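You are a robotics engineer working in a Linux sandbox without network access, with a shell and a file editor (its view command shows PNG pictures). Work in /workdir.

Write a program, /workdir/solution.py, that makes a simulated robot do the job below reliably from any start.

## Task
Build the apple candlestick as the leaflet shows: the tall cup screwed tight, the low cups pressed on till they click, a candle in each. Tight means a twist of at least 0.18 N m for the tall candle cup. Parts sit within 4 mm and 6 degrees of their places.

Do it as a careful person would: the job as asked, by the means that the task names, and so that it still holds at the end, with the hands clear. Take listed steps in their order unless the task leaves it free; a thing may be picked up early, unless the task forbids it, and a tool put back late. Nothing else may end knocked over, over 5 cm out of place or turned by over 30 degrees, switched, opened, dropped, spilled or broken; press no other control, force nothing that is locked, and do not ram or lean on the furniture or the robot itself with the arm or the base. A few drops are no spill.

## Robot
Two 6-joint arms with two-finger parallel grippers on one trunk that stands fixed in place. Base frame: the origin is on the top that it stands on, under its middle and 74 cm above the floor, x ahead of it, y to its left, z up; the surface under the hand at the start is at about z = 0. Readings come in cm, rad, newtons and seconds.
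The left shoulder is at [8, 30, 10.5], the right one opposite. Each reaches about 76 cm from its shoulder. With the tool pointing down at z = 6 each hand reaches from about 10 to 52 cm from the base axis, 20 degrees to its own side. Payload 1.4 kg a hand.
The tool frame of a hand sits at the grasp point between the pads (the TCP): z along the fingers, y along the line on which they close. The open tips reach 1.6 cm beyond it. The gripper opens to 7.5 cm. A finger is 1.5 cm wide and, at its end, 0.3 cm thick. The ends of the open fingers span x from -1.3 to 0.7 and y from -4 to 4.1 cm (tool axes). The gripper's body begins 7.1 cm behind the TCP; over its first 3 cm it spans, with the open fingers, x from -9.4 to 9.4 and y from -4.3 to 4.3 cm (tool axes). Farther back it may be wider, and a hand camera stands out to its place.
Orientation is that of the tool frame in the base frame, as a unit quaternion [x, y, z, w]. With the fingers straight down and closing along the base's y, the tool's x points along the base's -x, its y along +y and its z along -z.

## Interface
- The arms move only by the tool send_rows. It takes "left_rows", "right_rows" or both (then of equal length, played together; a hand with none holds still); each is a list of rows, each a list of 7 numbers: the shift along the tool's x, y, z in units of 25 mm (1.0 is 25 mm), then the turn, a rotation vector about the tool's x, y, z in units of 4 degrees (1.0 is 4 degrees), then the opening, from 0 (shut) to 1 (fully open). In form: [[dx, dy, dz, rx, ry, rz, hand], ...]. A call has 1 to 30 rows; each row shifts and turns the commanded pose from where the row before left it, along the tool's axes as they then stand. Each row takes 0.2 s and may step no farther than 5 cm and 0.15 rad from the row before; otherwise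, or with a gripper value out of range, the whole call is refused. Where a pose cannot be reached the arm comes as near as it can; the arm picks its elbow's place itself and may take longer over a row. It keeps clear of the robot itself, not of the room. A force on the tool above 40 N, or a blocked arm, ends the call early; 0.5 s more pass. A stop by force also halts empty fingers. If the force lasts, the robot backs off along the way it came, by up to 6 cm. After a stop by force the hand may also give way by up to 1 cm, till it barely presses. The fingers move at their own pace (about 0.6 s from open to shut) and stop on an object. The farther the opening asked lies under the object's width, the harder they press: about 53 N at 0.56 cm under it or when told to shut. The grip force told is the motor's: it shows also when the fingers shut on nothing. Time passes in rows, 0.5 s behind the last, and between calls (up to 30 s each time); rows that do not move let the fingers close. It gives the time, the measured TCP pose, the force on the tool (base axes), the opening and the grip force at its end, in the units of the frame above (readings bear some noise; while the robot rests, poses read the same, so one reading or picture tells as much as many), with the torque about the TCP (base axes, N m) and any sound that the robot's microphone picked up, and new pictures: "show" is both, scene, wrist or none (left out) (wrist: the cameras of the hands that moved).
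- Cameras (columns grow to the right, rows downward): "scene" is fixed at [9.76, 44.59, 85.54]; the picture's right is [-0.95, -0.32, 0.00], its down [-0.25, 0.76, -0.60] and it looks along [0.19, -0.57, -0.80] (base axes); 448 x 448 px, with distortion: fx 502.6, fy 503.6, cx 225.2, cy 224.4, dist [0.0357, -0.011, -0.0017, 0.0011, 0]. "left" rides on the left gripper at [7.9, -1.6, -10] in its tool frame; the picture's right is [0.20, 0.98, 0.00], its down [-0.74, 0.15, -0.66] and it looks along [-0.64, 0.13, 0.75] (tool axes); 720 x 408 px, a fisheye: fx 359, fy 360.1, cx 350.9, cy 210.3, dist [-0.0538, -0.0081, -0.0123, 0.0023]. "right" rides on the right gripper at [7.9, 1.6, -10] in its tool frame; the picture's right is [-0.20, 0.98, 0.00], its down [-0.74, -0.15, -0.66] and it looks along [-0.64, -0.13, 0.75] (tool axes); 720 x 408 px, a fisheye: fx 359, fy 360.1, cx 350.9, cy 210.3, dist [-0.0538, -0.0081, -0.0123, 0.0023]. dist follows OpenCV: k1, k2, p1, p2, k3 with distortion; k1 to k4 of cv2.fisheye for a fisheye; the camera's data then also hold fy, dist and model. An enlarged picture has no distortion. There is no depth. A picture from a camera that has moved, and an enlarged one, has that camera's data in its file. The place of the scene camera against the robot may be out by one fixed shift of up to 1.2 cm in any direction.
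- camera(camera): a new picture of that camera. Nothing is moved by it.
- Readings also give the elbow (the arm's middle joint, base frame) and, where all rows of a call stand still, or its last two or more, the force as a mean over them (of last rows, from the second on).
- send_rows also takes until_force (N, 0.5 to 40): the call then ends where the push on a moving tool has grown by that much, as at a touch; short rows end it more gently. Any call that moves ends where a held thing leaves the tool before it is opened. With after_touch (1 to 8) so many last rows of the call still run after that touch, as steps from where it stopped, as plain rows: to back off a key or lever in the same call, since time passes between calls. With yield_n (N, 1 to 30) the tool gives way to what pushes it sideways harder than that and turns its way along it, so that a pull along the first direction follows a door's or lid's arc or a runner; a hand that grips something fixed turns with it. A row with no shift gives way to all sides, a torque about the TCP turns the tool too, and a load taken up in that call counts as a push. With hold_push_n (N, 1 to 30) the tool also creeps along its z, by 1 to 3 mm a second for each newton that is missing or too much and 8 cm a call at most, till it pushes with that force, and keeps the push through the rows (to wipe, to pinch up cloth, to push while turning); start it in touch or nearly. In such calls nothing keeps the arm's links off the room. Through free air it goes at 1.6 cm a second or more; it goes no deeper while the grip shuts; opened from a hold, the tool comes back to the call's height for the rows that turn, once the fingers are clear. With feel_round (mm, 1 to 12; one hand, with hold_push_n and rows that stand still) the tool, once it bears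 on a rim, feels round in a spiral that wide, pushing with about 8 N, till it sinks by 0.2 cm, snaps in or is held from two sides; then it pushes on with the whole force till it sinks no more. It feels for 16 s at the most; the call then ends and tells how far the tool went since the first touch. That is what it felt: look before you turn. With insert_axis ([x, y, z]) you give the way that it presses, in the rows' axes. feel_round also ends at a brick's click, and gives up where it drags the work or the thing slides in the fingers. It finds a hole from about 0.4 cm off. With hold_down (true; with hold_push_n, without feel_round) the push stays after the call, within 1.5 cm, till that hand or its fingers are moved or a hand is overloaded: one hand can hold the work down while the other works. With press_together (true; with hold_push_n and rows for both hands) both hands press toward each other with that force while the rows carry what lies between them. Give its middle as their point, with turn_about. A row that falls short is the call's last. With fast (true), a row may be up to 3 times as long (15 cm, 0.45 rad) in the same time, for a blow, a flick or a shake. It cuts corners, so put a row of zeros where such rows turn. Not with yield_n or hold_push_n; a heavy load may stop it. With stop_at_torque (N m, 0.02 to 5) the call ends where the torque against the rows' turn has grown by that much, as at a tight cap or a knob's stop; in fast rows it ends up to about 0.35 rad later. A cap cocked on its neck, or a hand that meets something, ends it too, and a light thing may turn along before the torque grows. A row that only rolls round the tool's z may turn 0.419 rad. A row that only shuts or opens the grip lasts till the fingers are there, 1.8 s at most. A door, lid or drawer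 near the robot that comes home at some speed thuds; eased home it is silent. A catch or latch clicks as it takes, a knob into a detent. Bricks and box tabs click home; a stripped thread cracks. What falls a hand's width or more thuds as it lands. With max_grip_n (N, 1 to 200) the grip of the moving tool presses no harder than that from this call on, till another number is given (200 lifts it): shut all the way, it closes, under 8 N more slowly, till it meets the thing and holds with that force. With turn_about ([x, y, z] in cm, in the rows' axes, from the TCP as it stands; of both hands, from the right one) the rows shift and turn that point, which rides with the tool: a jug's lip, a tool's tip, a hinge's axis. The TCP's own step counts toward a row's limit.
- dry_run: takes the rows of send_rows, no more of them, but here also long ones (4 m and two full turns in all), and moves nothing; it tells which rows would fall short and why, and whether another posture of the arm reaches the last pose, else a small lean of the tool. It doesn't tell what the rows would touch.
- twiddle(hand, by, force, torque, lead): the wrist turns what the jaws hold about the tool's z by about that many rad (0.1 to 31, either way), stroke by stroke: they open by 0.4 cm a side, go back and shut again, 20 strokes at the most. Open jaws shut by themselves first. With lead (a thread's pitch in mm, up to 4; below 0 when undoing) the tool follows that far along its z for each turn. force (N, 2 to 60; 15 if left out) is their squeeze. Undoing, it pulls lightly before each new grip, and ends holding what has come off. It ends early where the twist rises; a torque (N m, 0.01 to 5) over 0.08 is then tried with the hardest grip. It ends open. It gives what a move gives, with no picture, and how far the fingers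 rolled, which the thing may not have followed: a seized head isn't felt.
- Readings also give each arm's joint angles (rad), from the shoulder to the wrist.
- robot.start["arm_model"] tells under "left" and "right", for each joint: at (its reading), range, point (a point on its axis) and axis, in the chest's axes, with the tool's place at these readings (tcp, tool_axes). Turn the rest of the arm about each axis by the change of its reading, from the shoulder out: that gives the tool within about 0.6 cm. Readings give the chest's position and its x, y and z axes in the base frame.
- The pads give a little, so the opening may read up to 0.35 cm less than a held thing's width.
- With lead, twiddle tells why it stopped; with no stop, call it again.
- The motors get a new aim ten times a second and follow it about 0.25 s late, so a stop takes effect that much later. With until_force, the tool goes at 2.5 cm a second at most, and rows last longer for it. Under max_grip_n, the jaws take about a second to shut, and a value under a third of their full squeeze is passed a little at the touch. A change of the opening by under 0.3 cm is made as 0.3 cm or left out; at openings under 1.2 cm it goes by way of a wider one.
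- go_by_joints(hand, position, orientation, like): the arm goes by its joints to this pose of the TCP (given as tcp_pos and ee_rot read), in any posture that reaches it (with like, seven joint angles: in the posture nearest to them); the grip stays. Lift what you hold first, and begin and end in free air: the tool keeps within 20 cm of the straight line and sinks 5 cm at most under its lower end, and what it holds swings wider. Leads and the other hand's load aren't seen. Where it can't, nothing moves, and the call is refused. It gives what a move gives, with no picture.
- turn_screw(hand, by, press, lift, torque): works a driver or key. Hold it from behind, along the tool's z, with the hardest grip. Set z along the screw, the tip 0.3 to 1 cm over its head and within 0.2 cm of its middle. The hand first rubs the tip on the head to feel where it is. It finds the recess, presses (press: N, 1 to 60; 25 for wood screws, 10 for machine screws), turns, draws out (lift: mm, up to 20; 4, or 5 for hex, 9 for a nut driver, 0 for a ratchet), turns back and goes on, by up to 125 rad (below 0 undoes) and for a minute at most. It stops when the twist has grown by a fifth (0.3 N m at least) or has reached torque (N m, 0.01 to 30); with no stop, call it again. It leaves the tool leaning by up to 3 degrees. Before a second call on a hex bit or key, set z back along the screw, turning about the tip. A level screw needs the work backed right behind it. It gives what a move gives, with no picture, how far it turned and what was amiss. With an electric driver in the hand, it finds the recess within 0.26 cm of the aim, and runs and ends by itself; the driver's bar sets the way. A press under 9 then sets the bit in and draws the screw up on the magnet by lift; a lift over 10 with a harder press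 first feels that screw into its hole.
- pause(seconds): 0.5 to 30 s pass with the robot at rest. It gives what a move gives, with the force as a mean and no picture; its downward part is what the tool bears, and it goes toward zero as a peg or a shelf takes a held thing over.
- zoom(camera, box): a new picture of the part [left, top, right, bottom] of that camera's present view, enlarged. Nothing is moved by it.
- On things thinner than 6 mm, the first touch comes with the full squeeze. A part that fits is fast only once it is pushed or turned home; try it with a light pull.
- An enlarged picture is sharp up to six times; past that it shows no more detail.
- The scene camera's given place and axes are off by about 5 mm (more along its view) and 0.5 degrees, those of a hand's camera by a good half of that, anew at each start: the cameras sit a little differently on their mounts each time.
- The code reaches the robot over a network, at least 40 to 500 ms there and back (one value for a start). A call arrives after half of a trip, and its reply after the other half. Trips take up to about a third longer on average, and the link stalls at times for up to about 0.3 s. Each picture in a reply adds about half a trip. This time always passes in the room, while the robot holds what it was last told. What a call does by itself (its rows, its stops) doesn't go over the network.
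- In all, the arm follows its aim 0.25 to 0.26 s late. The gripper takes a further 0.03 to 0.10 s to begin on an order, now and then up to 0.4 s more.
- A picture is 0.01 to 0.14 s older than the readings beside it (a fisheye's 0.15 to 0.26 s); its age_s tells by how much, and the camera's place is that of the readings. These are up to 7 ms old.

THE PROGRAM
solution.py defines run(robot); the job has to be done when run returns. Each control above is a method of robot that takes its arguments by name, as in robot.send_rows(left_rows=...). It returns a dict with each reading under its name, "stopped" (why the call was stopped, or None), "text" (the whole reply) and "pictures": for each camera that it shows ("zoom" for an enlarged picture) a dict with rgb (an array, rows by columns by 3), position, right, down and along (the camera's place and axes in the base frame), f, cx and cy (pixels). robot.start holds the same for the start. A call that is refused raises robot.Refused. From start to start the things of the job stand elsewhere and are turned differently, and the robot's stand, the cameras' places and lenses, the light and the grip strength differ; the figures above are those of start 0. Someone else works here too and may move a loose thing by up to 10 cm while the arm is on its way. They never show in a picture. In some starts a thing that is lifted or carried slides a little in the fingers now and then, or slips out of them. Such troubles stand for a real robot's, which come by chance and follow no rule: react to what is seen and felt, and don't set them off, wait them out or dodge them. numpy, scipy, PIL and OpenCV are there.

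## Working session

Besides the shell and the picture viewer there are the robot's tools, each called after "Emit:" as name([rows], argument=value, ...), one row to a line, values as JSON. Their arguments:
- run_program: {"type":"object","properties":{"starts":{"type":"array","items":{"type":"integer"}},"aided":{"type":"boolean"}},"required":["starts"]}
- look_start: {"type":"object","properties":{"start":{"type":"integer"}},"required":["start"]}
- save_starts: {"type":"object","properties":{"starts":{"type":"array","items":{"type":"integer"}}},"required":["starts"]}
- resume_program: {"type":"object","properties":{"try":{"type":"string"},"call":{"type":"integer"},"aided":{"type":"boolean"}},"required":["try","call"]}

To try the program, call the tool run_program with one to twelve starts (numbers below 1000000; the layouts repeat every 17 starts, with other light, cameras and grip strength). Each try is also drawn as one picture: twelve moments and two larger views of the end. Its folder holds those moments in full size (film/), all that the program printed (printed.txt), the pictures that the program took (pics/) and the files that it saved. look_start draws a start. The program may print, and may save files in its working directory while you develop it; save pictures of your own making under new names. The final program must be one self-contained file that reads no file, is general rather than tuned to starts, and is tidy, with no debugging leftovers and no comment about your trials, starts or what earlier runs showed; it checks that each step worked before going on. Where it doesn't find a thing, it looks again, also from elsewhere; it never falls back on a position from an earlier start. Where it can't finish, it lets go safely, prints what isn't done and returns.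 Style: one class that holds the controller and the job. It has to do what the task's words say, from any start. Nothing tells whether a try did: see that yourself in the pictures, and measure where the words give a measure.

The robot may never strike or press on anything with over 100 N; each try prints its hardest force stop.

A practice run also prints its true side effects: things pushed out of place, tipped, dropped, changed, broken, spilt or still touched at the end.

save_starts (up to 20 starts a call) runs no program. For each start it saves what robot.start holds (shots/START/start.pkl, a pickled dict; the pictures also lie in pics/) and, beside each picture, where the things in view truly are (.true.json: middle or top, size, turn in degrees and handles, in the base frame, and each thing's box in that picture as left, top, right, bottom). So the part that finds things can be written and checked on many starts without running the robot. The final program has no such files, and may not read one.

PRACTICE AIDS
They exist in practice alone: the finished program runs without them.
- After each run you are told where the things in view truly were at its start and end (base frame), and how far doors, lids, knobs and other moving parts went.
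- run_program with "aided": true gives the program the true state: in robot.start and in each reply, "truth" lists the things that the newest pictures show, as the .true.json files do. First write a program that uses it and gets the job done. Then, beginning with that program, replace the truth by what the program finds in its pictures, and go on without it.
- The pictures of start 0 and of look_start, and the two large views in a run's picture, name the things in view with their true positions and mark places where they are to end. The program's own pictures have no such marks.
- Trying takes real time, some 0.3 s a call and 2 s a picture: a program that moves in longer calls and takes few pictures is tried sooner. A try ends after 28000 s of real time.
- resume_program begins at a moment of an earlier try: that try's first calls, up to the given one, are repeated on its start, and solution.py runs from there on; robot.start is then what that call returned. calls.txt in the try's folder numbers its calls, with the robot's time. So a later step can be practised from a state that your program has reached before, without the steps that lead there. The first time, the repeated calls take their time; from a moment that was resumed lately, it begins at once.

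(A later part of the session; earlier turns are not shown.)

```bash
cd /workdir; cat src/70_handling.py src/80_job.py src/20_parts.py
```

```text
    # ------------------------------------------------------------ handling

    def settle(self, arm, tool, tolerance, point=np.zeros(3)):
        """Glides to a pose and tries a few times to get a point of the tool within the tolerance."""
        for _ in range(4):
            self.glide(arm, tool, pace=0.25)
            miss = (apply(arm.tool, [point]) - apply(tool, [point]))[0]
            arm.sag = np.clip(arm.sag + miss * [0.3, 0.3, 0.7], -0.8, 0.3)
            self.note("  settle", miss)
            if norm(miss * [1, 1, 0.5]) < tolerance:
                break

    def grasp(self, arm, part, hold):
        """Takes hold of the part, correcting the grasp by sight on the way in."""
        self.park(self.other(arm))
        grip = inv(hold.tool) @ part.pose
        self.set_opening(arm, hold.opening)
        self.travel(arm, inverse(arm.side, shifted(hold.tool, hold.way)))
        turns = {"bead": [0.02] * 3, "bar": [0.01, 0.01, 0.1], "cup": [0.05] * 3, "candle": [0.02] * 3}[part.kind.split()[-1]]
        for share, spread in ((0.45, 0.6), (0, 0.25)):
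            view = self.close_view(arm, middle_of(part), part.shape.radius + 2)
            seen, = self.track([view], [part], [[spread] * 3 + turns], slack=0.01, coarsest=0.4 * spread)
            if seen.score > 0.3:
                part.pose = seen.pose
            elif share:
                self.lose(part)
            self.settle(arm, shifted(part.pose @ inv(grip), share * hold.way), 0.18 + 0.4 * share)
        self.set_opening(arm, 0)
        self.note("gripped", arm.width, hold.width)
        if abs(arm.width - hold.width + 0.1) > 0.4:
            self.let_go(arm, hold)
            raise Setback(f"the fingers missed the {part.kind}")
        arm.held, arm.grip = part, inv(arm.tool) @ part.pose

    def check_hold(self, arm):
        """Notices if the fingers have shut on nothing. A part that was over its base may have fallen onto that."""
        self.play(arm, [], rest=4)
        if arm.held and arm.width < 0.7:
            part, arm.held = arm.held, None
            if part.base:
                raise Setback(f"the {part.kind} slipped out over its place")
            part.pose = shifted(part.pose, (2 - middle_of(part)[2]) * Z)
            self.lose(part)

    def check_grip(self, arm):
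        """Sees how the held part sits in the fingers."""
        self.check_hold(arm)
        part = arm.held
        view = self.close_view(arm, middle_of(part), part.shape.radius + 1.5)
        for spread, least in ((0.3, 0.3), (0.9, 0.4)):
            seen, = self.track([view], [part], [[spread] * 3 + [0.4 * spread] * 3], slack=0.01, coarsest=0.5 * spread)
            if seen.score > least and seen.counts.sum() > 30:
                part.pose, arm.grip = seen.pose, inv(arm.tool) @ seen.pose
                break

    def let_go(self, arm, hold):
        arm.held = None
        self.set_opening(arm, hold.opening)
        self.glide(arm, arm.tool @ pose(at=hold.way @ hold.tool[:3, :3]), rest=0)

    def hold_at(self, arm, place):
        """How the hand puts its part at the place, given how it really holds it."""
        grasp = Record(tools=inv(arm.grip)[None], widths=np.array([arm.width + 0.1]), dislikes=np.zeros(1))
        costs, ways = self.holds(arm, arm.held, place, grasp)
        return costs[0], ways.get(0)


    def set_down(self, arm, place, hold):
        """Puts the held part on the board or the table. It may roll there, so it counts as lost."""
        part = arm.held
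        self.travel(arm, inverse(arm.side, shifted(hold.tool, place.rise * Z)))
        self.settle(arm, shifted(hold.tool, 0.7 * Z), 0.3)
        self.glide(arm, shifted(hold.tool, -0.2 * Z), pace=0.1)
        self.note("set down", (arm.tool - hold.tool)[:3, 3], arm.force)
        part.last_pose, part.pose = part.pose, None
        self.let_go(arm, hold)
    # ------------------------------------------------------------ the job

    def of_kind(self, *kinds):
        return [part for part in self.parts if part.kind in kinds]

    def free_seats(self, kind):
        """The places in the candlestick that a part of that kind can take next."""
        stack = [part for part in self.borne_by(self.foot) if part.done]
        if kind in STACK:
            quarters = self.foot.pose @ pose(spin(Z, np.array([0, np.pi / 2])), STACK[kind] * Z)
            along = self.of_kind("long bar")[0].pose[:3, 1] if kind == "short bar" else self.board.pose[:3, 0]
            seat, entry = max(quarters, key=lambda frame: abs(frame[:3, 0] @ along)), self.foot.shape.height - STACK[kind]
            drops = (0.1, 1.2, 2.4) if "bead" in kind else (0,)
            return [make_place(seat, self.foot, entry, 1.5 * drop, beside=stack, threaded=kind == "tall cup", drop=drop)
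                    for drop in drops]
        if kind == "low cup":
            seats = [make_place(bar.pose @ pose(at=peg), bar, 0.9, steep=2.0)
                     for bar in self.of_kind("long bar", "short bar") for peg in bar.shape.pegs]
        else:
            seats = [make_place(cup.pose @ pose(at=(cup.shape.height - SOCKET_DEPTH) * Z), cup, SOCKET_DEPTH)
                     for cup in self.of_kind("tall cup", "low cup") if cup.done]
        seats = [seat for seat in seats
                 if not any(part.done and norm((part.pose - seat.pose)[:3, 3]) < 3 for part in self.borne_by(seat.base))]
        return sorted(seats, key=lambda seat: -seat.pose[0, 3] - 0.2 * seat.pose[2, 3])[:1]

    def survey(self, move):
        """Wide views of the whole table from both hands."""
        views = []
        for arm in self.arms:
            self.set_opening(arm, 0)
            for q in SURVEY:
                with suppress(Setback):
                    move(arm, self.mirrored(arm, q), rest=3)
                    views.append(self.wide_view(arm))
            with suppress(Setback):
                move(arm, self.mirrored(arm, PARK))
        return views

    def look_for(self, kind):
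        """Looks for a missing part: where it is likeliest to be, then over the whole table, then spot by spot."""
        missing = [part for part in self.of_kind(kind) if part.pose is None]
        traces = [part.last_pose for part in missing] + [part.pose for part in self.of_kind("candle")] + [pose(at=30 * X)]
        likeliest = next(frame for frame in traces if frame is not None)[:2, 3]
        spots = sorted(product((10, 28, 46), range(-40, 41, 20)), key=lambda spot: norm(spot - likeliest))
        for spot in [likeliest, None, *spots]:
            if spot is None:
                self.park_both()
                views = self.survey(self.travel)
            else:
                arm = self.nearest_arm(spot)
                self.park(self.other(arm))
                views = self.views_of(arm, np.array([[*spot, 2.5]]), 14, 5, 55 * DEG, self.parts)
            if len(views) > 1:
                self.find_missing(views)
            if any(part.pose is not None for part in missing):
                return
        raise Impasse(f"a {kind} can't be found")

    def get_ready(self):
        """Calibrates the arms, and finds the leaflet and the parts."""
        for arm in self.arms:
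            raised = pose(leaning(0, 20 * DEG), [*arm.tool[:2, 3], 20])
            with suppress(Setback):
                self.follow(arm, [inverse(arm.side, raised), self.mirrored(arm, PARK)])
        views = self.survey(self.follow)
        if not self.calibrate(views):
            views += self.survey(self.follow)
            if not self.calibrate(views):
                raise Impasse("the cameras show too little to calibrate the arms")
        for arm in self.arms:
            self.list_lookouts(arm)
        self.furniture += self.leaflet_solid()
        self.find_missing(views)
        for part in (self.board, self.foot, *self.of_kind("candle")):
            if part.pose is None:
                self.look_for(part.kind)
        self.parts += [make_part("holder", pose(at=[*candle.pose[:2, 3], self.level + BOARD_TOP]))
                       for candle in self.of_kind("candle") if candle.pose[2, 2] > 0.9]


    def fetch(self, kind):
        """Picks up the handiest part of that kind."""
        seats, loose = self.free_seats(kind), [part for part in self.of_kind(kind) if not part.done]
        while not (moves := list(filter(None, [self.plan_move(part, seats) for part in loose if part.pose is not None]))):
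            if all(part.pose is not None for part in loose):
                self.lose(loose[0])
            self.look_for(kind)
        move = min(moves, key=lambda each: each.cost)
        if "bead" in kind or "cup" in kind:
            self.inspect(move.part)
            move = self.plan_move(move.part, seats)
        if not move:
            raise Setback(f"the {kind} can't be grasped")
        self.move, move.tries = move, 0
        self.note("plan", kind, move.arm.name, "cost", move.cost, "from", middle_of(move.part), "lean", angle_between(move.hold.tool[:3, 2], -move.part.pose[:3, 2]) / DEG, "to", move.place.pose[:3, 3])
        self.grasp(move.arm, move.part, move.hold)
        self.glide(move.arm, shifted(move.arm.tool, 3.2 * Z))

    def deliver(self, move):
        """Takes the held part to its planned place, or to a spare one if its grip doesn't suit that."""
        arm, place = move.arm, move.place
        self.park(self.other(arm))
        self.check_grip(arm)
        if place.base:
            place.pose = place.base.pose @ place.seat
        _, hold = self.hold_at(arm, place)
        move.tries += 1
        if not hold or move.tries > 3:
            options = [(*self.hold_at(arm, spare), spare) for spare in self.spare_places(arm.held)]
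            _, hold, place = min(options, key=lambda option: option[0] + option[2].dislike, default=[None] * 3)
        if not hold:
            raise Setback(f"there is no place for the {arm.held.kind}")
        move.place = place
        (self.join if place.base else self.set_down)(arm, place, hold)

    def finish(self, move):
        """Checks a part that has been left on its base, and takes hold of it again if it isn't home."""
        part, place = move.part, move.place
        if move.arm.held:
            self.let_go(move.arm, Record(tool=move.arm.tool, way=3 * Z, opening=move.arm.width + 1.3))
        if place.base.kind == "holder":
            part.base = None
        elif self.confirm(part, place) and (part.felt_home or "cup" not in part.kind):
            part.done = True
        else:
            place.pose = place.base.pose @ place.seat
            here = make_place(part.pose, place.base, steep=place.steep, beside=place.bases, threaded=place.threaded)
            rated = [(*self.holds(arm, part, here, grasps_for(part.kind)), arm) for arm in self.arms]
            costs, ways, move.arm = min(rated, key=lambda each: each[0].min())
            if not ways:
                raise Setback(f"the {part.kind} can't be grasped again")
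            self.note("regrip", part.kind)
            self.grasp(move.arm, part, ways[costs.argmin()])
            self.join(move.arm, place, ways[costs.argmin()])

    def add(self, kind):
        """Adds a part of that kind to the candlestick, going on from where things are after each setback."""
        self.setbacks, self.move = 0, None
        for _ in range(30):
            try:
                for part in self.lost_parts():
                    if part.kind in (kind, "foot") and part.pose is None:
                        self.look_for(part.kind)
                if self.move and self.move.part.base:
                    self.finish(self.move)
                elif self.move and self.move.arm.held:
                    self.deliver(self.move)
                else:
                    self.fetch(kind)
                if self.move.part.done:
                    return
            except Setback as setback:
                self.note("SETBACK", setback)
                self.setbacks += 1
        raise Impasse(f"the {kind} wouldn't go on")

    def build(self):
        while todo := [kind for kind in KIT[2:] if not all(part.done for part in self.of_kind(kind))]:
            self.note("next"); self.save(todo[0])
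            self.add(todo[0])

    def withdraw(self):
        """Puts down what is held and takes both hands clear."""
        for arm in self.arms:
            with suppress(Setback):
                if arm.held:
                    self.move.tries = np.inf
                    self.deliver(self.move)
        for arm in sorted(self.arms, key=lambda each: each.tool[0, 3]):
            for posture in (PARK, REST):
                with suppress(Setback):
                    self.travel(arm, self.mirrored(arm, posture))


# ---------------------------------------------------------------- the parts

def ramp(value, zero, one):
    return np.clip((value - zero) / (one - zero), 0, 1)


def likeness(rgb, colour):
    """How much pixels look like a material's colour, from 0 to 1."""
    red, green, blue = np.moveaxis(rgb.astype(np.float32) + 4, -1, 0)
    if colour == "yellow":
        return ramp((green - blue) / red, 0.26, 0.38) * ramp(green / red, 1.12, 1.02)
    if colour == "red":
        return ramp(green / red, 0.58, 0.46) * ramp((green - blue) / red, 0.22, 0.14)
    if colour == "green":
        return ramp(red / green, 0.85, 0.72)
    if colour == "wax":
        return ramp(abs(blue / green - 0.87), 0.14, 0.08) * ramp(abs(green / red - 0.95), 0.11, 0.07) * ramp(red, 55, 80)
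    if colour == "iron":
        return ramp(abs(green / red - 1), 0.16, 0.08) * ramp(red, 150, 120)
    if colour == "brown":
        return ramp(abs(green / red - 0.76), 0.17, 0.11) * ramp((green - blue) / red, 0.28, 0.2)
    return np.ones_like(red)


def edges(profile, colour, spacing, sides=48, stretch=(1, 1), at=(0, 0, 0)):
    """Points along the edges of a surface turned from (radius, height) pairs; with four sides it is square.

    Gives the colour and, for each point, its place, its edge's direction and the normals on either side.
    """
    grid = np.stack([ring(radius / np.cos(np.pi / sides), height, sides) for radius, height in profile])
    grid = grid * [*stretch, 1] + at
    onward = np.roll(grid, -1, 1)
    faces = unit(np.cross(onward[1:] - grid[:-1], grid[1:] - onward[:-1]))
    around = np.stack([grid[1:-1], (onward - grid)[1:-1], faces[:-1], faces[1:]], 2)
    upward = np.stack([grid[:-1], np.diff(grid, axis=0), faces, np.roll(faces, 1, 1)], 2).swapaxes(0, 1)
    found = np.vstack([around.reshape(-1, 4, 3), upward.reshape(-1, 4, 3)])
    found = found[angle_between(found[:, 2], found[:, 3]) > 0.01]
    ends = np.r_[0, np.cumsum(norm(found[:, 1], axis=1))]
    share, index = np.modf(np.interp(np.arange(spacing / 2, ends[-1], spacing), ends, np.arange(len(ends))))
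    found = found[index.astype(int)]
    found[:, 0] += share[:, None] * found[:, 1]
    found[:, 1] = unit(found[:, 1])
    return colour, found


def make_shape(outline, solids, **more):
    corners = np.vstack([solid.points for solid in solids])
    middle = (corners.min(0) + corners.max(0)) / 2
    skin = np.vstack([corners] + [points[:, 0] for _, points in outline])
    skin = skin[np.unique(np.round(skin / 1.2), axis=0, return_index=True)[1]]
    return Record(outline=outline, solids=solids, corners=corners, skin=skin, middle=middle, colour=outline[0][0],
                  radius=norm(corners - middle, axis=1).max(), height=corners[:, 2].max(), **more)


def cup_shape(stem, flange):
    top = flange + 2.3
    profile = [(0.41, 0.2), (0.41, 0.12), (0.53, 0), (stem, 0), (stem, flange), (1.85, flange), (1.85, flange + 0.3),
               (1.35, flange + 0.3), (1.35, top), (1.2, top), (1.04, top - 0.16), (1.04, top - 0.25)]
    return make_shape([edges(profile, "yellow", 0.25)], [turned(profile[k:k + 2]) for k in (3, 5, 7)])


def bead_shape(colour):
    profile = [(1.2, 0), (2.05, 0.6), (2.6, 1.7), (2.7, 2.88), (2.35, 4.02), (1.5, 4.6)]
    return make_shape([edges([(1, 0), *profile, (1, 4.6)], colour, 0.25),
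                       edges([(0.78, 0.3), (0.78, 0.22), (0.98, 0), (1.1, 0)], colour, 0.2),
                       edges([(1, 4.6), (0.77, 4.6), (0.77, 4.5)], colour, 0.15)], [turned(profile)])


def bar_shape(length):
    pegs = np.array([[side * (length / 2 - 1.8), 0, BAR_THICKNESS] for side in (1, -1)])
    peg = [(0.38, 0), (0.38, 0.81), (0.29, 0.9)]
    outline = [edges([(0.1, 0), (1, 0), (1, BAR_THICKNESS), (0.1, BAR_THICKNESS)], "green", 0.6, 4, (length / 2, 1.4)),
               edges([(1, BAR_THICKNESS), (0.54, BAR_THICKNESS), (0.54, 0), (1, 0)], None, 0.2, 4)]
    outline += [edges([(0.5, 0), *peg, (0.1, 0.9)], "yellow", 0.2, at=at) for at in pegs]
    solids = [box([-length / 2, -1.4, 0], [length / 2, 1.4, BAR_THICKNESS])]
    return make_shape(outline, solids + [moved([turned(peg)], pose(at=at))[0] for at in pegs], pegs=pegs)


def foot_shape():
    disc = [(7, 0), (7, 0.7), (2.4, 2.2)]
    post = [(1, 2.2), (0.5, 2.2), (0.5, 14.38), (0.38, 14.5), (0.3, 14.5)]
    thread = [(0.38, 14.5), (0.38, 15.59), (0.31, 15.7)]
    return make_shape([edges([(6, 0), *disc, (2, 2.2)], "iron", 0.8, 96), edges(post, None, 0.25, 4),
                       edges([*thread, (0.1, 15.7)], None, 0.08)],
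                      [turned(disc, 24), box([-0.5, -0.5, 2.2], [0.5, 0.5, 14.4]), turned(thread)])


def candle_shape():
    profile = [(1, 0), (1, 8.85), (0.27, 10)]
    return make_shape([edges([(0.1, 0), *profile, (0.1, 10)], "wax", 0.25)], [turned(profile)])


BOARD_TOP, BAR_THICKNESS = 1.2, 1.6
SHAPES = {
    "board": make_shape([edges([(0.1, 0), (1, 0), (1, BOARD_TOP), (0.1, BOARD_TOP)], "brown", 1.5, 4, (32, 13))],
                        [box([-32, -13, -BOARD_TOP], [32, 13, BOARD_TOP])]),
    "holder": make_shape([edges([(2, 0), (1.7, 0), (1.7, 1.8), (1.07, 1.8), (1.07, 1.7)], None, 0.4)],
                         [turned([(1.7, 0), (1.7, 1.8)])]),
    "foot": foot_shape(), "red bead": bead_shape("red"), "yellow bead": bead_shape("yellow"),
    "long bar": bar_shape(21.2), "short bar": bar_shape(16.0),
    "tall cup": cup_shape(1.2, 2.8), "low cup": cup_shape(0.9, 1.1), "candle": candle_shape()}


def make_part(kind, frame):
    return Record(kind=kind, shape=SHAPES[kind], pose=frame, last_pose=None, base=None, done=False)


def make_place(frame, base=None, entry=0.0, dislike=0.0, steep=0.3, beside=(), threaded=False, drop=0.0):
    """Where a part is or may go.

    It meets its base, if it has one, at `entry` above that pose. It is let go at `drop` above it.
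    `steep` tells how much the hand should come from above; `beside` are parts that it must come close to.
    """
    return Record(pose=shifted(frame, drop * Z), base=base, bases=[base, *beside], drop=drop, entry=entry - drop,
                  seat=inv(base.pose) @ shifted(frame, drop * Z) if base else None, dislike=dislike, steep=steep,
                  rise=entry - drop + 1.5 if base else 3.0, threaded=threaded)


def middle_of(part):
    return apply(part.pose, [part.shape.middle])[0]


KIT = ["board", "foot", "red bead", "long bar", "yellow bead", "short bar", "tall cup"] + ["low cup"] * 4 + ["candle"] * 5
SEARCH_ORDER = [["board"], ["foot"], ["candle"], ["red bead"], ["low cup", "tall cup", "yellow bead"],
                ["long bar"], ["short bar"]]
STACK = {"red bead": 2.2, "long bar": 6.8, "yellow bead": 8.4, "short bar": 13.0, "tall cup": 14.6}
SOCKET_DEPTH, PITCH = 2.0, 0.125
TIGHT = 0.26  # the 0.18 N m that are asked for, and a margin for the reading
```

```bash
cd /workdir; cat src/60_planning.py src/62_looking.py src/65_grasping.py
```

```text
    # ------------------------------------------------------------ keeping clear

    def obstacles(self, arm, ignore=()):
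        """What the arm has to keep clear of; a lost part may still be where it was."""
        other = self.other(arm)
        lost = [solid for part in self.lost_parts() if not any(part is each for each in ignore)
                for solid in moved(part.shape.solids, part.last_pose)]
        return self.furniture + lost + self.arm_solids(other, other.q, other.width) + self.solids_of([arm.held, *ignore])

    def hand_balls(self, arm, widths, load=None):
        """For each opening, balls round the fingers, the camera and a load, in the tool's frame."""
        finger = FINGER_BALLS + np.outer(widths, [0, 0.5, 0, 0])[:, None]
        fixed = np.c_[apply(arm.mount, CAMERA_BALLS[:, :3]), CAMERA_BALLS[:, 3]]
        fixed = np.tile(fixed if load is None else np.vstack([fixed, load]), (len(finger), 1, 1))
        return np.concatenate([finger, finger * [1, -1, 1, 1], fixed], 1)

    def load_balls(self, part, grip):
        return None if part is None else np.c_[apply(grip, part.shape.skin), np.zeros(len(part.shape.skin))]

    def clearance(self, arm, q, solids, width=None, load=None, far=3.0):
        """For each posture, the least gap (up to `far`) between the arm and the solids or its own upper arm."""
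        frames = link_frames(arm.side, np.reshape(q, (-1, 6)))
        hand = self.hand_balls(arm, arm.width if width is None else width, load)
        links = ARM_BALLS[:, 0].astype(int)
        centres = np.concatenate([apply(frames[:, links], ARM_BALLS[:, None, 1:4])[:, :, 0],
                                  apply(frames[:, 6], hand[..., :3])], 1)
        radii = np.r_[ARM_BALLS[:, 4], hand[0, :, 3]]
        gap = np.full(len(frames), far)
        for group in (radii < 1.6, radii >= 1.6):
            gap = np.minimum(gap, (distance(centres[:, group], solids, far + radii[group].max()) - radii[group]).min(1))
        outer = np.r_[links >= 4, np.ones(hand.shape[1], bool)]
        for link, solid in ARM_SOLIDS[:2]:
            local = apply(inv(frames[:, link]), centres[:, outer])
            gap = np.minimum(gap, (distance(local, [solid], far + 5) - radii[outer]).min(1) - 0.7)
        return gap

    def reachable(self, arm, q, room=0.04):
        return joint_room(q - arm.errors[:6]) > room

    def route(self, arm, goal):
        """A short way through joint space that keeps clear of everything, or None."""
        solids, load = self.obstacles(arm), self.load_balls(arm.held, arm.grip)
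        ends, weight = np.array([arm.q, goal]), np.array([35, 35, 30, 18, 15, 10])
        end_gaps = self.clearance(arm, ends, solids, load=load)
        if end_gaps[1] < -0.3:
            return None

        def free(q, want):
            away = norm((q[:, None] - ends) * weight, axis=2)
            need = np.minimum(want, (np.minimum(end_gaps, 0.6) - 0.15 + 0.12 * away).min(1))
            return self.clearance(arm, q, solids, load=load) > need

        for count, spread, want in ((0, 0, 2.0), (120, 0.3, 2.0), (300, 0.5, 1.3), (500, 0.7, 0.8)):
            share = np.clip(self.random.uniform(-0.3, 1.3, (count, 1)), 0, 1)
            nodes = ends[0] + share * (ends[1] - ends[0])
            nodes += (self.mirrored(arm, PARK) - nodes) * self.random.uniform(0, 1.4 * spread, (count, 1))
            nodes += self.random.normal(0, spread, (count, 6)) * self.random.uniform(0.1, 1, (count, 1))
            nodes = np.vstack([ends, nodes[self.reachable(arm, nodes)]])
            nodes = nodes[free(nodes, want + 0.3)]
            length = norm((nodes[:, None] - nodes) * weight, axis=2) + 1e-3
            checked = set()
            for _ in range(250):
                before = dijkstra(length, indices=1, return_predecessors=True)[1]
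                if before[0] < 0:
                    break
                way = [0]
                while way[-1] != 1:
                    way.append(before[way[-1]])
                for a, b in set(zip(way, way[1:])) - checked:
                    if free(np.linspace(nodes[a], nodes[b], int(length[a, b]) + 3), want).all():
                        checked.add((a, b))
                    else:
                        length[a, b] = length[b, a] = 0
                if checked >= set(zip(way, way[1:])):
                    return nodes[way[1:]]
        return None

    def travel(self, arm, goal, rest=2):
        path = self.route(arm, goal)
        if path is None:
            raise Setback(f"no clear way for the {arm.name} arm")
        arm.sag = np.zeros(3)
        self.follow(arm, path, pace=0.8 if arm.held else 1.0, rest=rest)

    def park(self, arm):
        if abs(arm.q - self.mirrored(arm, PARK)).max() > 0.05:
            self.travel(arm, self.mirrored(arm, PARK), rest=0)

    def park_both(self):
        for arm in sorted(self.arms, key=lambda each: each.tool[0, 3]):
            self.park(arm)

    def line(self, arm, start, end):
        """Postures along the straight way between two tool poses."""
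        turn = rotvec(inv(start) @ end)
        share = np.linspace(0, 1, int(norm(end[:3, 3] - start[:3, 3]) / 0.7 + norm(turn) / 0.05) + 2)[1:, None]
        return inverse(arm.side, pose(start[:3, :3] @ rot(share * turn), start[:3, 3] + share * (end - start)[:3, 3]))

    def glide(self, arm, end, pace=0.35, rest=1):
        path = self.line(arm, arm.tool, shifted(end, -arm.sag))
        if not self.reachable(arm, path, -0.015).all():
            raise Setback(f"the {arm.name} arm can't go straight there")
        self.follow(arm, path, pace, rest)

    def list_lookouts(self, arm):
        """Many postures of the arm, each with its camera's pose, to choose views from."""
        q = self.mirrored(arm, self.random.uniform([-1.0, -1.3, -0.85, -0.5, -1.4, -1.95],
                                                   [2.2, 1.2, 1.3, 1.55, 1.4, 1.95], (300000, 6)))
        q = q[self.reachable(arm, q, 0.06)]
        tools = np.concatenate([forward(arm.side, chunk) for chunk in np.array_split(q, 30)])
        keep = (tools[:, 2, 3] > 4) & (tools[:, 2, 3] < 45) & (tools[:, 0, 3] > 2)
        arm.lookouts = q[keep], tools[keep] @ camera_mount(arm.mount, arm.errors)

    def viewpoint(self, arm, targets, dislike, ignore=(), extra=()):
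        """The best clear posture from which the arm's camera sees all target points, or None.

        dislike(directions, distances) rates lines of sight, given from the targets to the camera.
        """
        q, cameras = arm.lookouts
        offset = cameras[:, :3, 3] - targets.mean(0)
        ray = -np.einsum("ni,nij->nj", unit(offset), cameras[:, :3, :3])
        usable = np.flatnonzero((ray[:, 2] > 0.84) & (ray[:, 1] > -0.40) & (ray[:, 1] < 0.05))
        cost = dislike(unit(offset[usable]), norm(offset[usable], axis=1)) + 0.1 * norm(q[usable] - arm.q, axis=1)
        solids, screens = self.obstacles(arm) + [*extra, *moved(extra, pose(at=-3 * Z))], self.obstacles(arm, ignore)
        load = self.load_balls(arm.held, arm.grip)
        for batch in np.array_split(np.argsort(cost)[:1200], 12):
            if not len(batch):
                break
            for k in batch[self.clearance(arm, q[usable[batch]], solids, load=load) > 2.3]:
                own = self.arm_solids(arm, q[usable[k]], arm.width, camera=False)
                eye = cameras[usable[k], :3, 3]
                if not (hidden(eye, targets, own, 0.5).any() or hidden(eye, targets, screens).any()):
                    return q[usable[k]]
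        return None

    # ------------------------------------------------------------ close looks

    def relocate(self, part, frame):
        """Gives the part a new pose; what it bears goes along."""
        for each in self.borne_by(part):
            self.relocate(each, frame @ inv(part.pose) @ each.pose)
        part.pose = frame

    def views_of(self, arm, targets, radius, count, elevation, ignore=(), extra=(), across=None):
        """Close views of the target points from different sides; the last one looks across a direction if given."""
        self.set_opening(arm, 0)
        centre, sides, stops = targets.mean(0), [] if across is None else [across], []

        def dislike(directions, distances):
            alike = sum(abs(unit(directions * [1, 1, 0.3]) @ unit(side * [1, 1, 0.3])) ** 2 for side in sides[1 - count:])
            return 2 * alike + 2 * abs(np.arcsin(directions[:, 2]) - elevation) + abs(distances - 14 - radius) / 15

        for _ in range(count):
            q = self.viewpoint(arm, targets, dislike, ignore, extra)
            if q is not None:
                stops.insert(0, q)
                sides.append((forward(arm.side, q) @ arm.mount)[:3, 3] - centre)
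        views = []
        for q in stops:
            self.travel(arm, q)
            views.append(self.close_view(arm, centre, radius))
        return views

    def nearest_arm(self, point):
        return self.arms[int(point[1] < 0)]

    def lose(self, part):
        part.last_pose, part.pose, part.base, part.done = part.pose, None, None, False
        raise Setback(f"the {part.kind} isn't where it was")

    def lost_parts(self):
        return [part for part in self.parts if part.pose is None and part.last_pose is not None]

    def inspect(self, part):
        """Looks closely at how a bead or cup lies."""
        middle = middle_of(part)
        arm = self.nearest_arm(middle)
        self.park(self.other(arm))
        views = self.views_of(arm, middle + ring(0.8, 0.5, 3), 4.5, 2, 45 * DEG, [part])
        found = self.best_fit(variants(part, [part.kind]), views, [part])
        self.note("inspect", part.kind, found.scores, middle_of(found) - middle, "tilt", angle_between(found.pose[:3, 2], Z) / DEG); self.draw(views, [found])
        if found.score < 0.35:
            self.lose(part)
        part.pose = found.pose

    def track(self, views, parts, spreads, slack=0.2, coarsest=0.16):
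        """Copies of the parts, fitted to the views from their known poses and from some poses near by."""
        screens, tries = self.solids_of(parts), []
        for first, scatter in [(coarsest, 0), (coarsest / 2, 0)] + [(coarsest / 2, 0.6)] * 7:
            copies = [make_part(part.kind, part.pose) for part in parts]
            result = fit(views, copies, spreads, [first, *np.geomspace(first, 0.02, 5)], screens, slack,
                         self.random.normal(0, scatter, 6 * len(parts)))
            tries.append((copies, result))
        copies, result = max(tries, key=lambda each: sum(part.score for part in each[0]) - 0.004 * each[1].surprise)
        self.note("track", *[(p.kind, p.score, p.scores, p.counts.astype(int), middle_of(p) - middle_of(o), rotvec(p.pose @ inv(o.pose)) / DEG) for p, o in zip(copies, parts)]); self.draw(result.views, copies, screens)
        return copies

    # ------------------------------------------------------------ planning grasps

    def holds(self, arm, part, place, grasps):
        """Rates the grasps for the part at a place. Gives their costs, and for each how the hand comes and goes.

        The place tells the part's pose, how far it rises straight up from there, and what it rests on.
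        """
        tools = place.pose @ symmetries(part.kind) @ grasps.tools[:, None]
        kind, turn = np.nonzero(self.reachable(arm, inverse(arm.side, tools)) & (tools[..., 2, 2] < 0.3))
        costs, ways = np.full(len(tools), np.inf), {}
        close = self.furniture[:1] + moved(part.shape.solids, place.pose) + self.solids_of(only=[self.board, *place.bases])
        things = self.furniture[1:] + self.solids_of([part, self.board, *place.bases])
        if len(kind):
            above = self.clearance(arm, inverse(arm.side, tools[kind, turn]), close, grasps.widths[kind] + 1.1, far=0.5)
            kind, turn = kind[above > 0.08], turn[above > 0.08]
        if not len(kind):
            return costs, ways
        tools, widths = tools[kind, turn], grasps.widths[kind]

        def sweep(way, width, shares):
            q = inverse(arm.side, shifted(tools[:, None], way[:, None] * shares[:, None]))
            room = joint_room(q - arm.errors[:6]).min(1)
            q, width = np.nan_to_num(q), np.repeat(width, len(shares))
            gap, own = (self.clearance(arm, q, solids, width, far=2.0).reshape(len(q), -1) for solids in (things, close))
            cost = (0.5 / np.maximum(gap.min(1), 0.01)) ** 2 + 0.1 / np.maximum(room, 0.01)
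            return np.where((room > 0.035) & (gap.min(1) > 0.1) & (own.min(1) > 0.05), cost, np.inf), gap, own

        up, back = np.tile(Z, (len(tools), 1)), -tools[:, :3, 2]
        total = sweep(place.rise * up, widths + 1.1, np.linspace(0, 1, int(place.rise / 2) + 2))[0]
        exits = 5.5 * unit(np.array([up, back, back * [1, 1, 0.3]]))
        rated = [sweep(way, widths + 1.1, np.linspace(0, 1, 4)) for way in exits]
        leaving = np.array([cost + np.maximum(1.5 - np.minimum(gap, own)[:, -1], 0) for cost, gap, own in rated])
        total = total + leaving.min(0) + grasps.dislikes[kind] + place.steep * angle_between(back, Z)
        clear = np.zeros((len(costs), 24), bool)
        clear[kind, turn] = total < np.inf
        strokes = np.cumprod([clear[kind, turn - k] for k in range(1, 13)], axis=0).sum(0) * 15 * DEG
        total = total + place.threaded * 6 / (strokes + 0.1)
        for k in np.argsort(-total):
            if total[k] < np.inf:
                best = leaving[:, k].argmin()
                costs[kind[k]] = total[k]
                ways[kind[k]] = Record(tool=tools[k], way=exits[best, k], width=widths[k], stroke=strokes[k],
                                       opening=min(widths[k] + 0.55 + np.clip(rated[best][1][k].min(), 0.3, 1.6), 7.5))
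        return costs, ways

    def spare_places(self, part):
        """Free places on the board or the table where the part can be set down for a new grasp."""
        cells = GRID[::6, ::6].reshape(-1, 2)
        cells = cells[(cells[:, 0] > 13) & (cells[:, 0] < 42) & (abs(cells[:, 1]) < 42)]
        local = abs(apply(inv(self.board.pose), np.c_[cells, np.zeros(len(cells))]))[:, :2]
        outside = (local - self.board.shape.corners.max(0)[:2]).max(1)
        spots = np.c_[cells, self.level + BOARD_TOP * (outside < 0)]
        things = self.furniture[1:] + self.solids_of([part, self.board])
        room = np.min([distance(spots + height * Z, things, 20.0) for height in (0.7, 2.5, 8, 14)], axis=0)
        usable = (room > part.shape.radius + 1.5) & (abs(outside) > part.shape.radius + 0.5)
        worth = np.where(usable, np.minimum(room, 9) + 0.5 * np.minimum(abs(outside), 6)
                         - 0.2 * norm(cells - [26, 0], axis=1), -np.inf)
        places = []
        for _ in range(4):
            if worth.max() > -np.inf:
                spot = spots[worth.argmax()]
                worth[norm(spots - spot, axis=1) < 13] = -np.inf
                for turn, fall, dislike in resting_turns(part.kind):
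                    offset = [*(turn @ part.shape.middle)[:2], (part.shape.corners @ turn[2]).min() - fall]
                    places.append(make_place(pose(turn, spot - offset), dislike=6 + dislike))
        if part.kind == "candle":
            places += [make_place(holder.pose, holder, 1.8, dislike=6) for holder in self.of_kind("holder")
                       if distance(holder.pose[None, :3, 3] + 3.5 * Z, things)[0] > 1]
        return places

    def plan_move(self, part, goals):
        """The first move of the cheapest way to one of the goals, by way of spare places if need be."""
        grasps = grasps_for(part.kind)
        holder = next((each for each in self.of_kind("holder") if norm((each.pose - part.pose)[:3, 3]) < 1.5), None)
        places = [make_place(part.pose, holder, 1.8), *goals]
        rated, aim = [], slice(1, 1 + len(goals))
        for enough in (12, np.inf):
            rated += [[self.holds(arm, part, place, grasps) for arm in self.arms] for place in places[len(rated):]]
            costs = np.array([np.concatenate([cost for cost, _ in both]) for both in rated])
            costs += self.random.uniform(0, 0.5 * self.setbacks, costs.shape[1])
            moves = (costs[:, None] + costs).min(2) + [place.dislike for place in places]
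            total, before = dijkstra(np.nan_to_num(moves, posinf=0), indices=0, return_predecessors=True)
            if total[aim].min() < enough:
                way = [1 + total[aim].argmin()]
                while before[way[-1]]:
                    way.append(before[way[-1]])
                side, kind = divmod((costs[0] + costs[way[-1]]).argmin(), len(grasps.tools))
                return Record(part=part, arm=self.arms[side], hold=rated[0][side][1][kind], place=places[way[-1]],
                              cost=total[aim].min())
            if costs[0].min() == np.inf:
                break
            places += self.spare_places(part)
        return None
```

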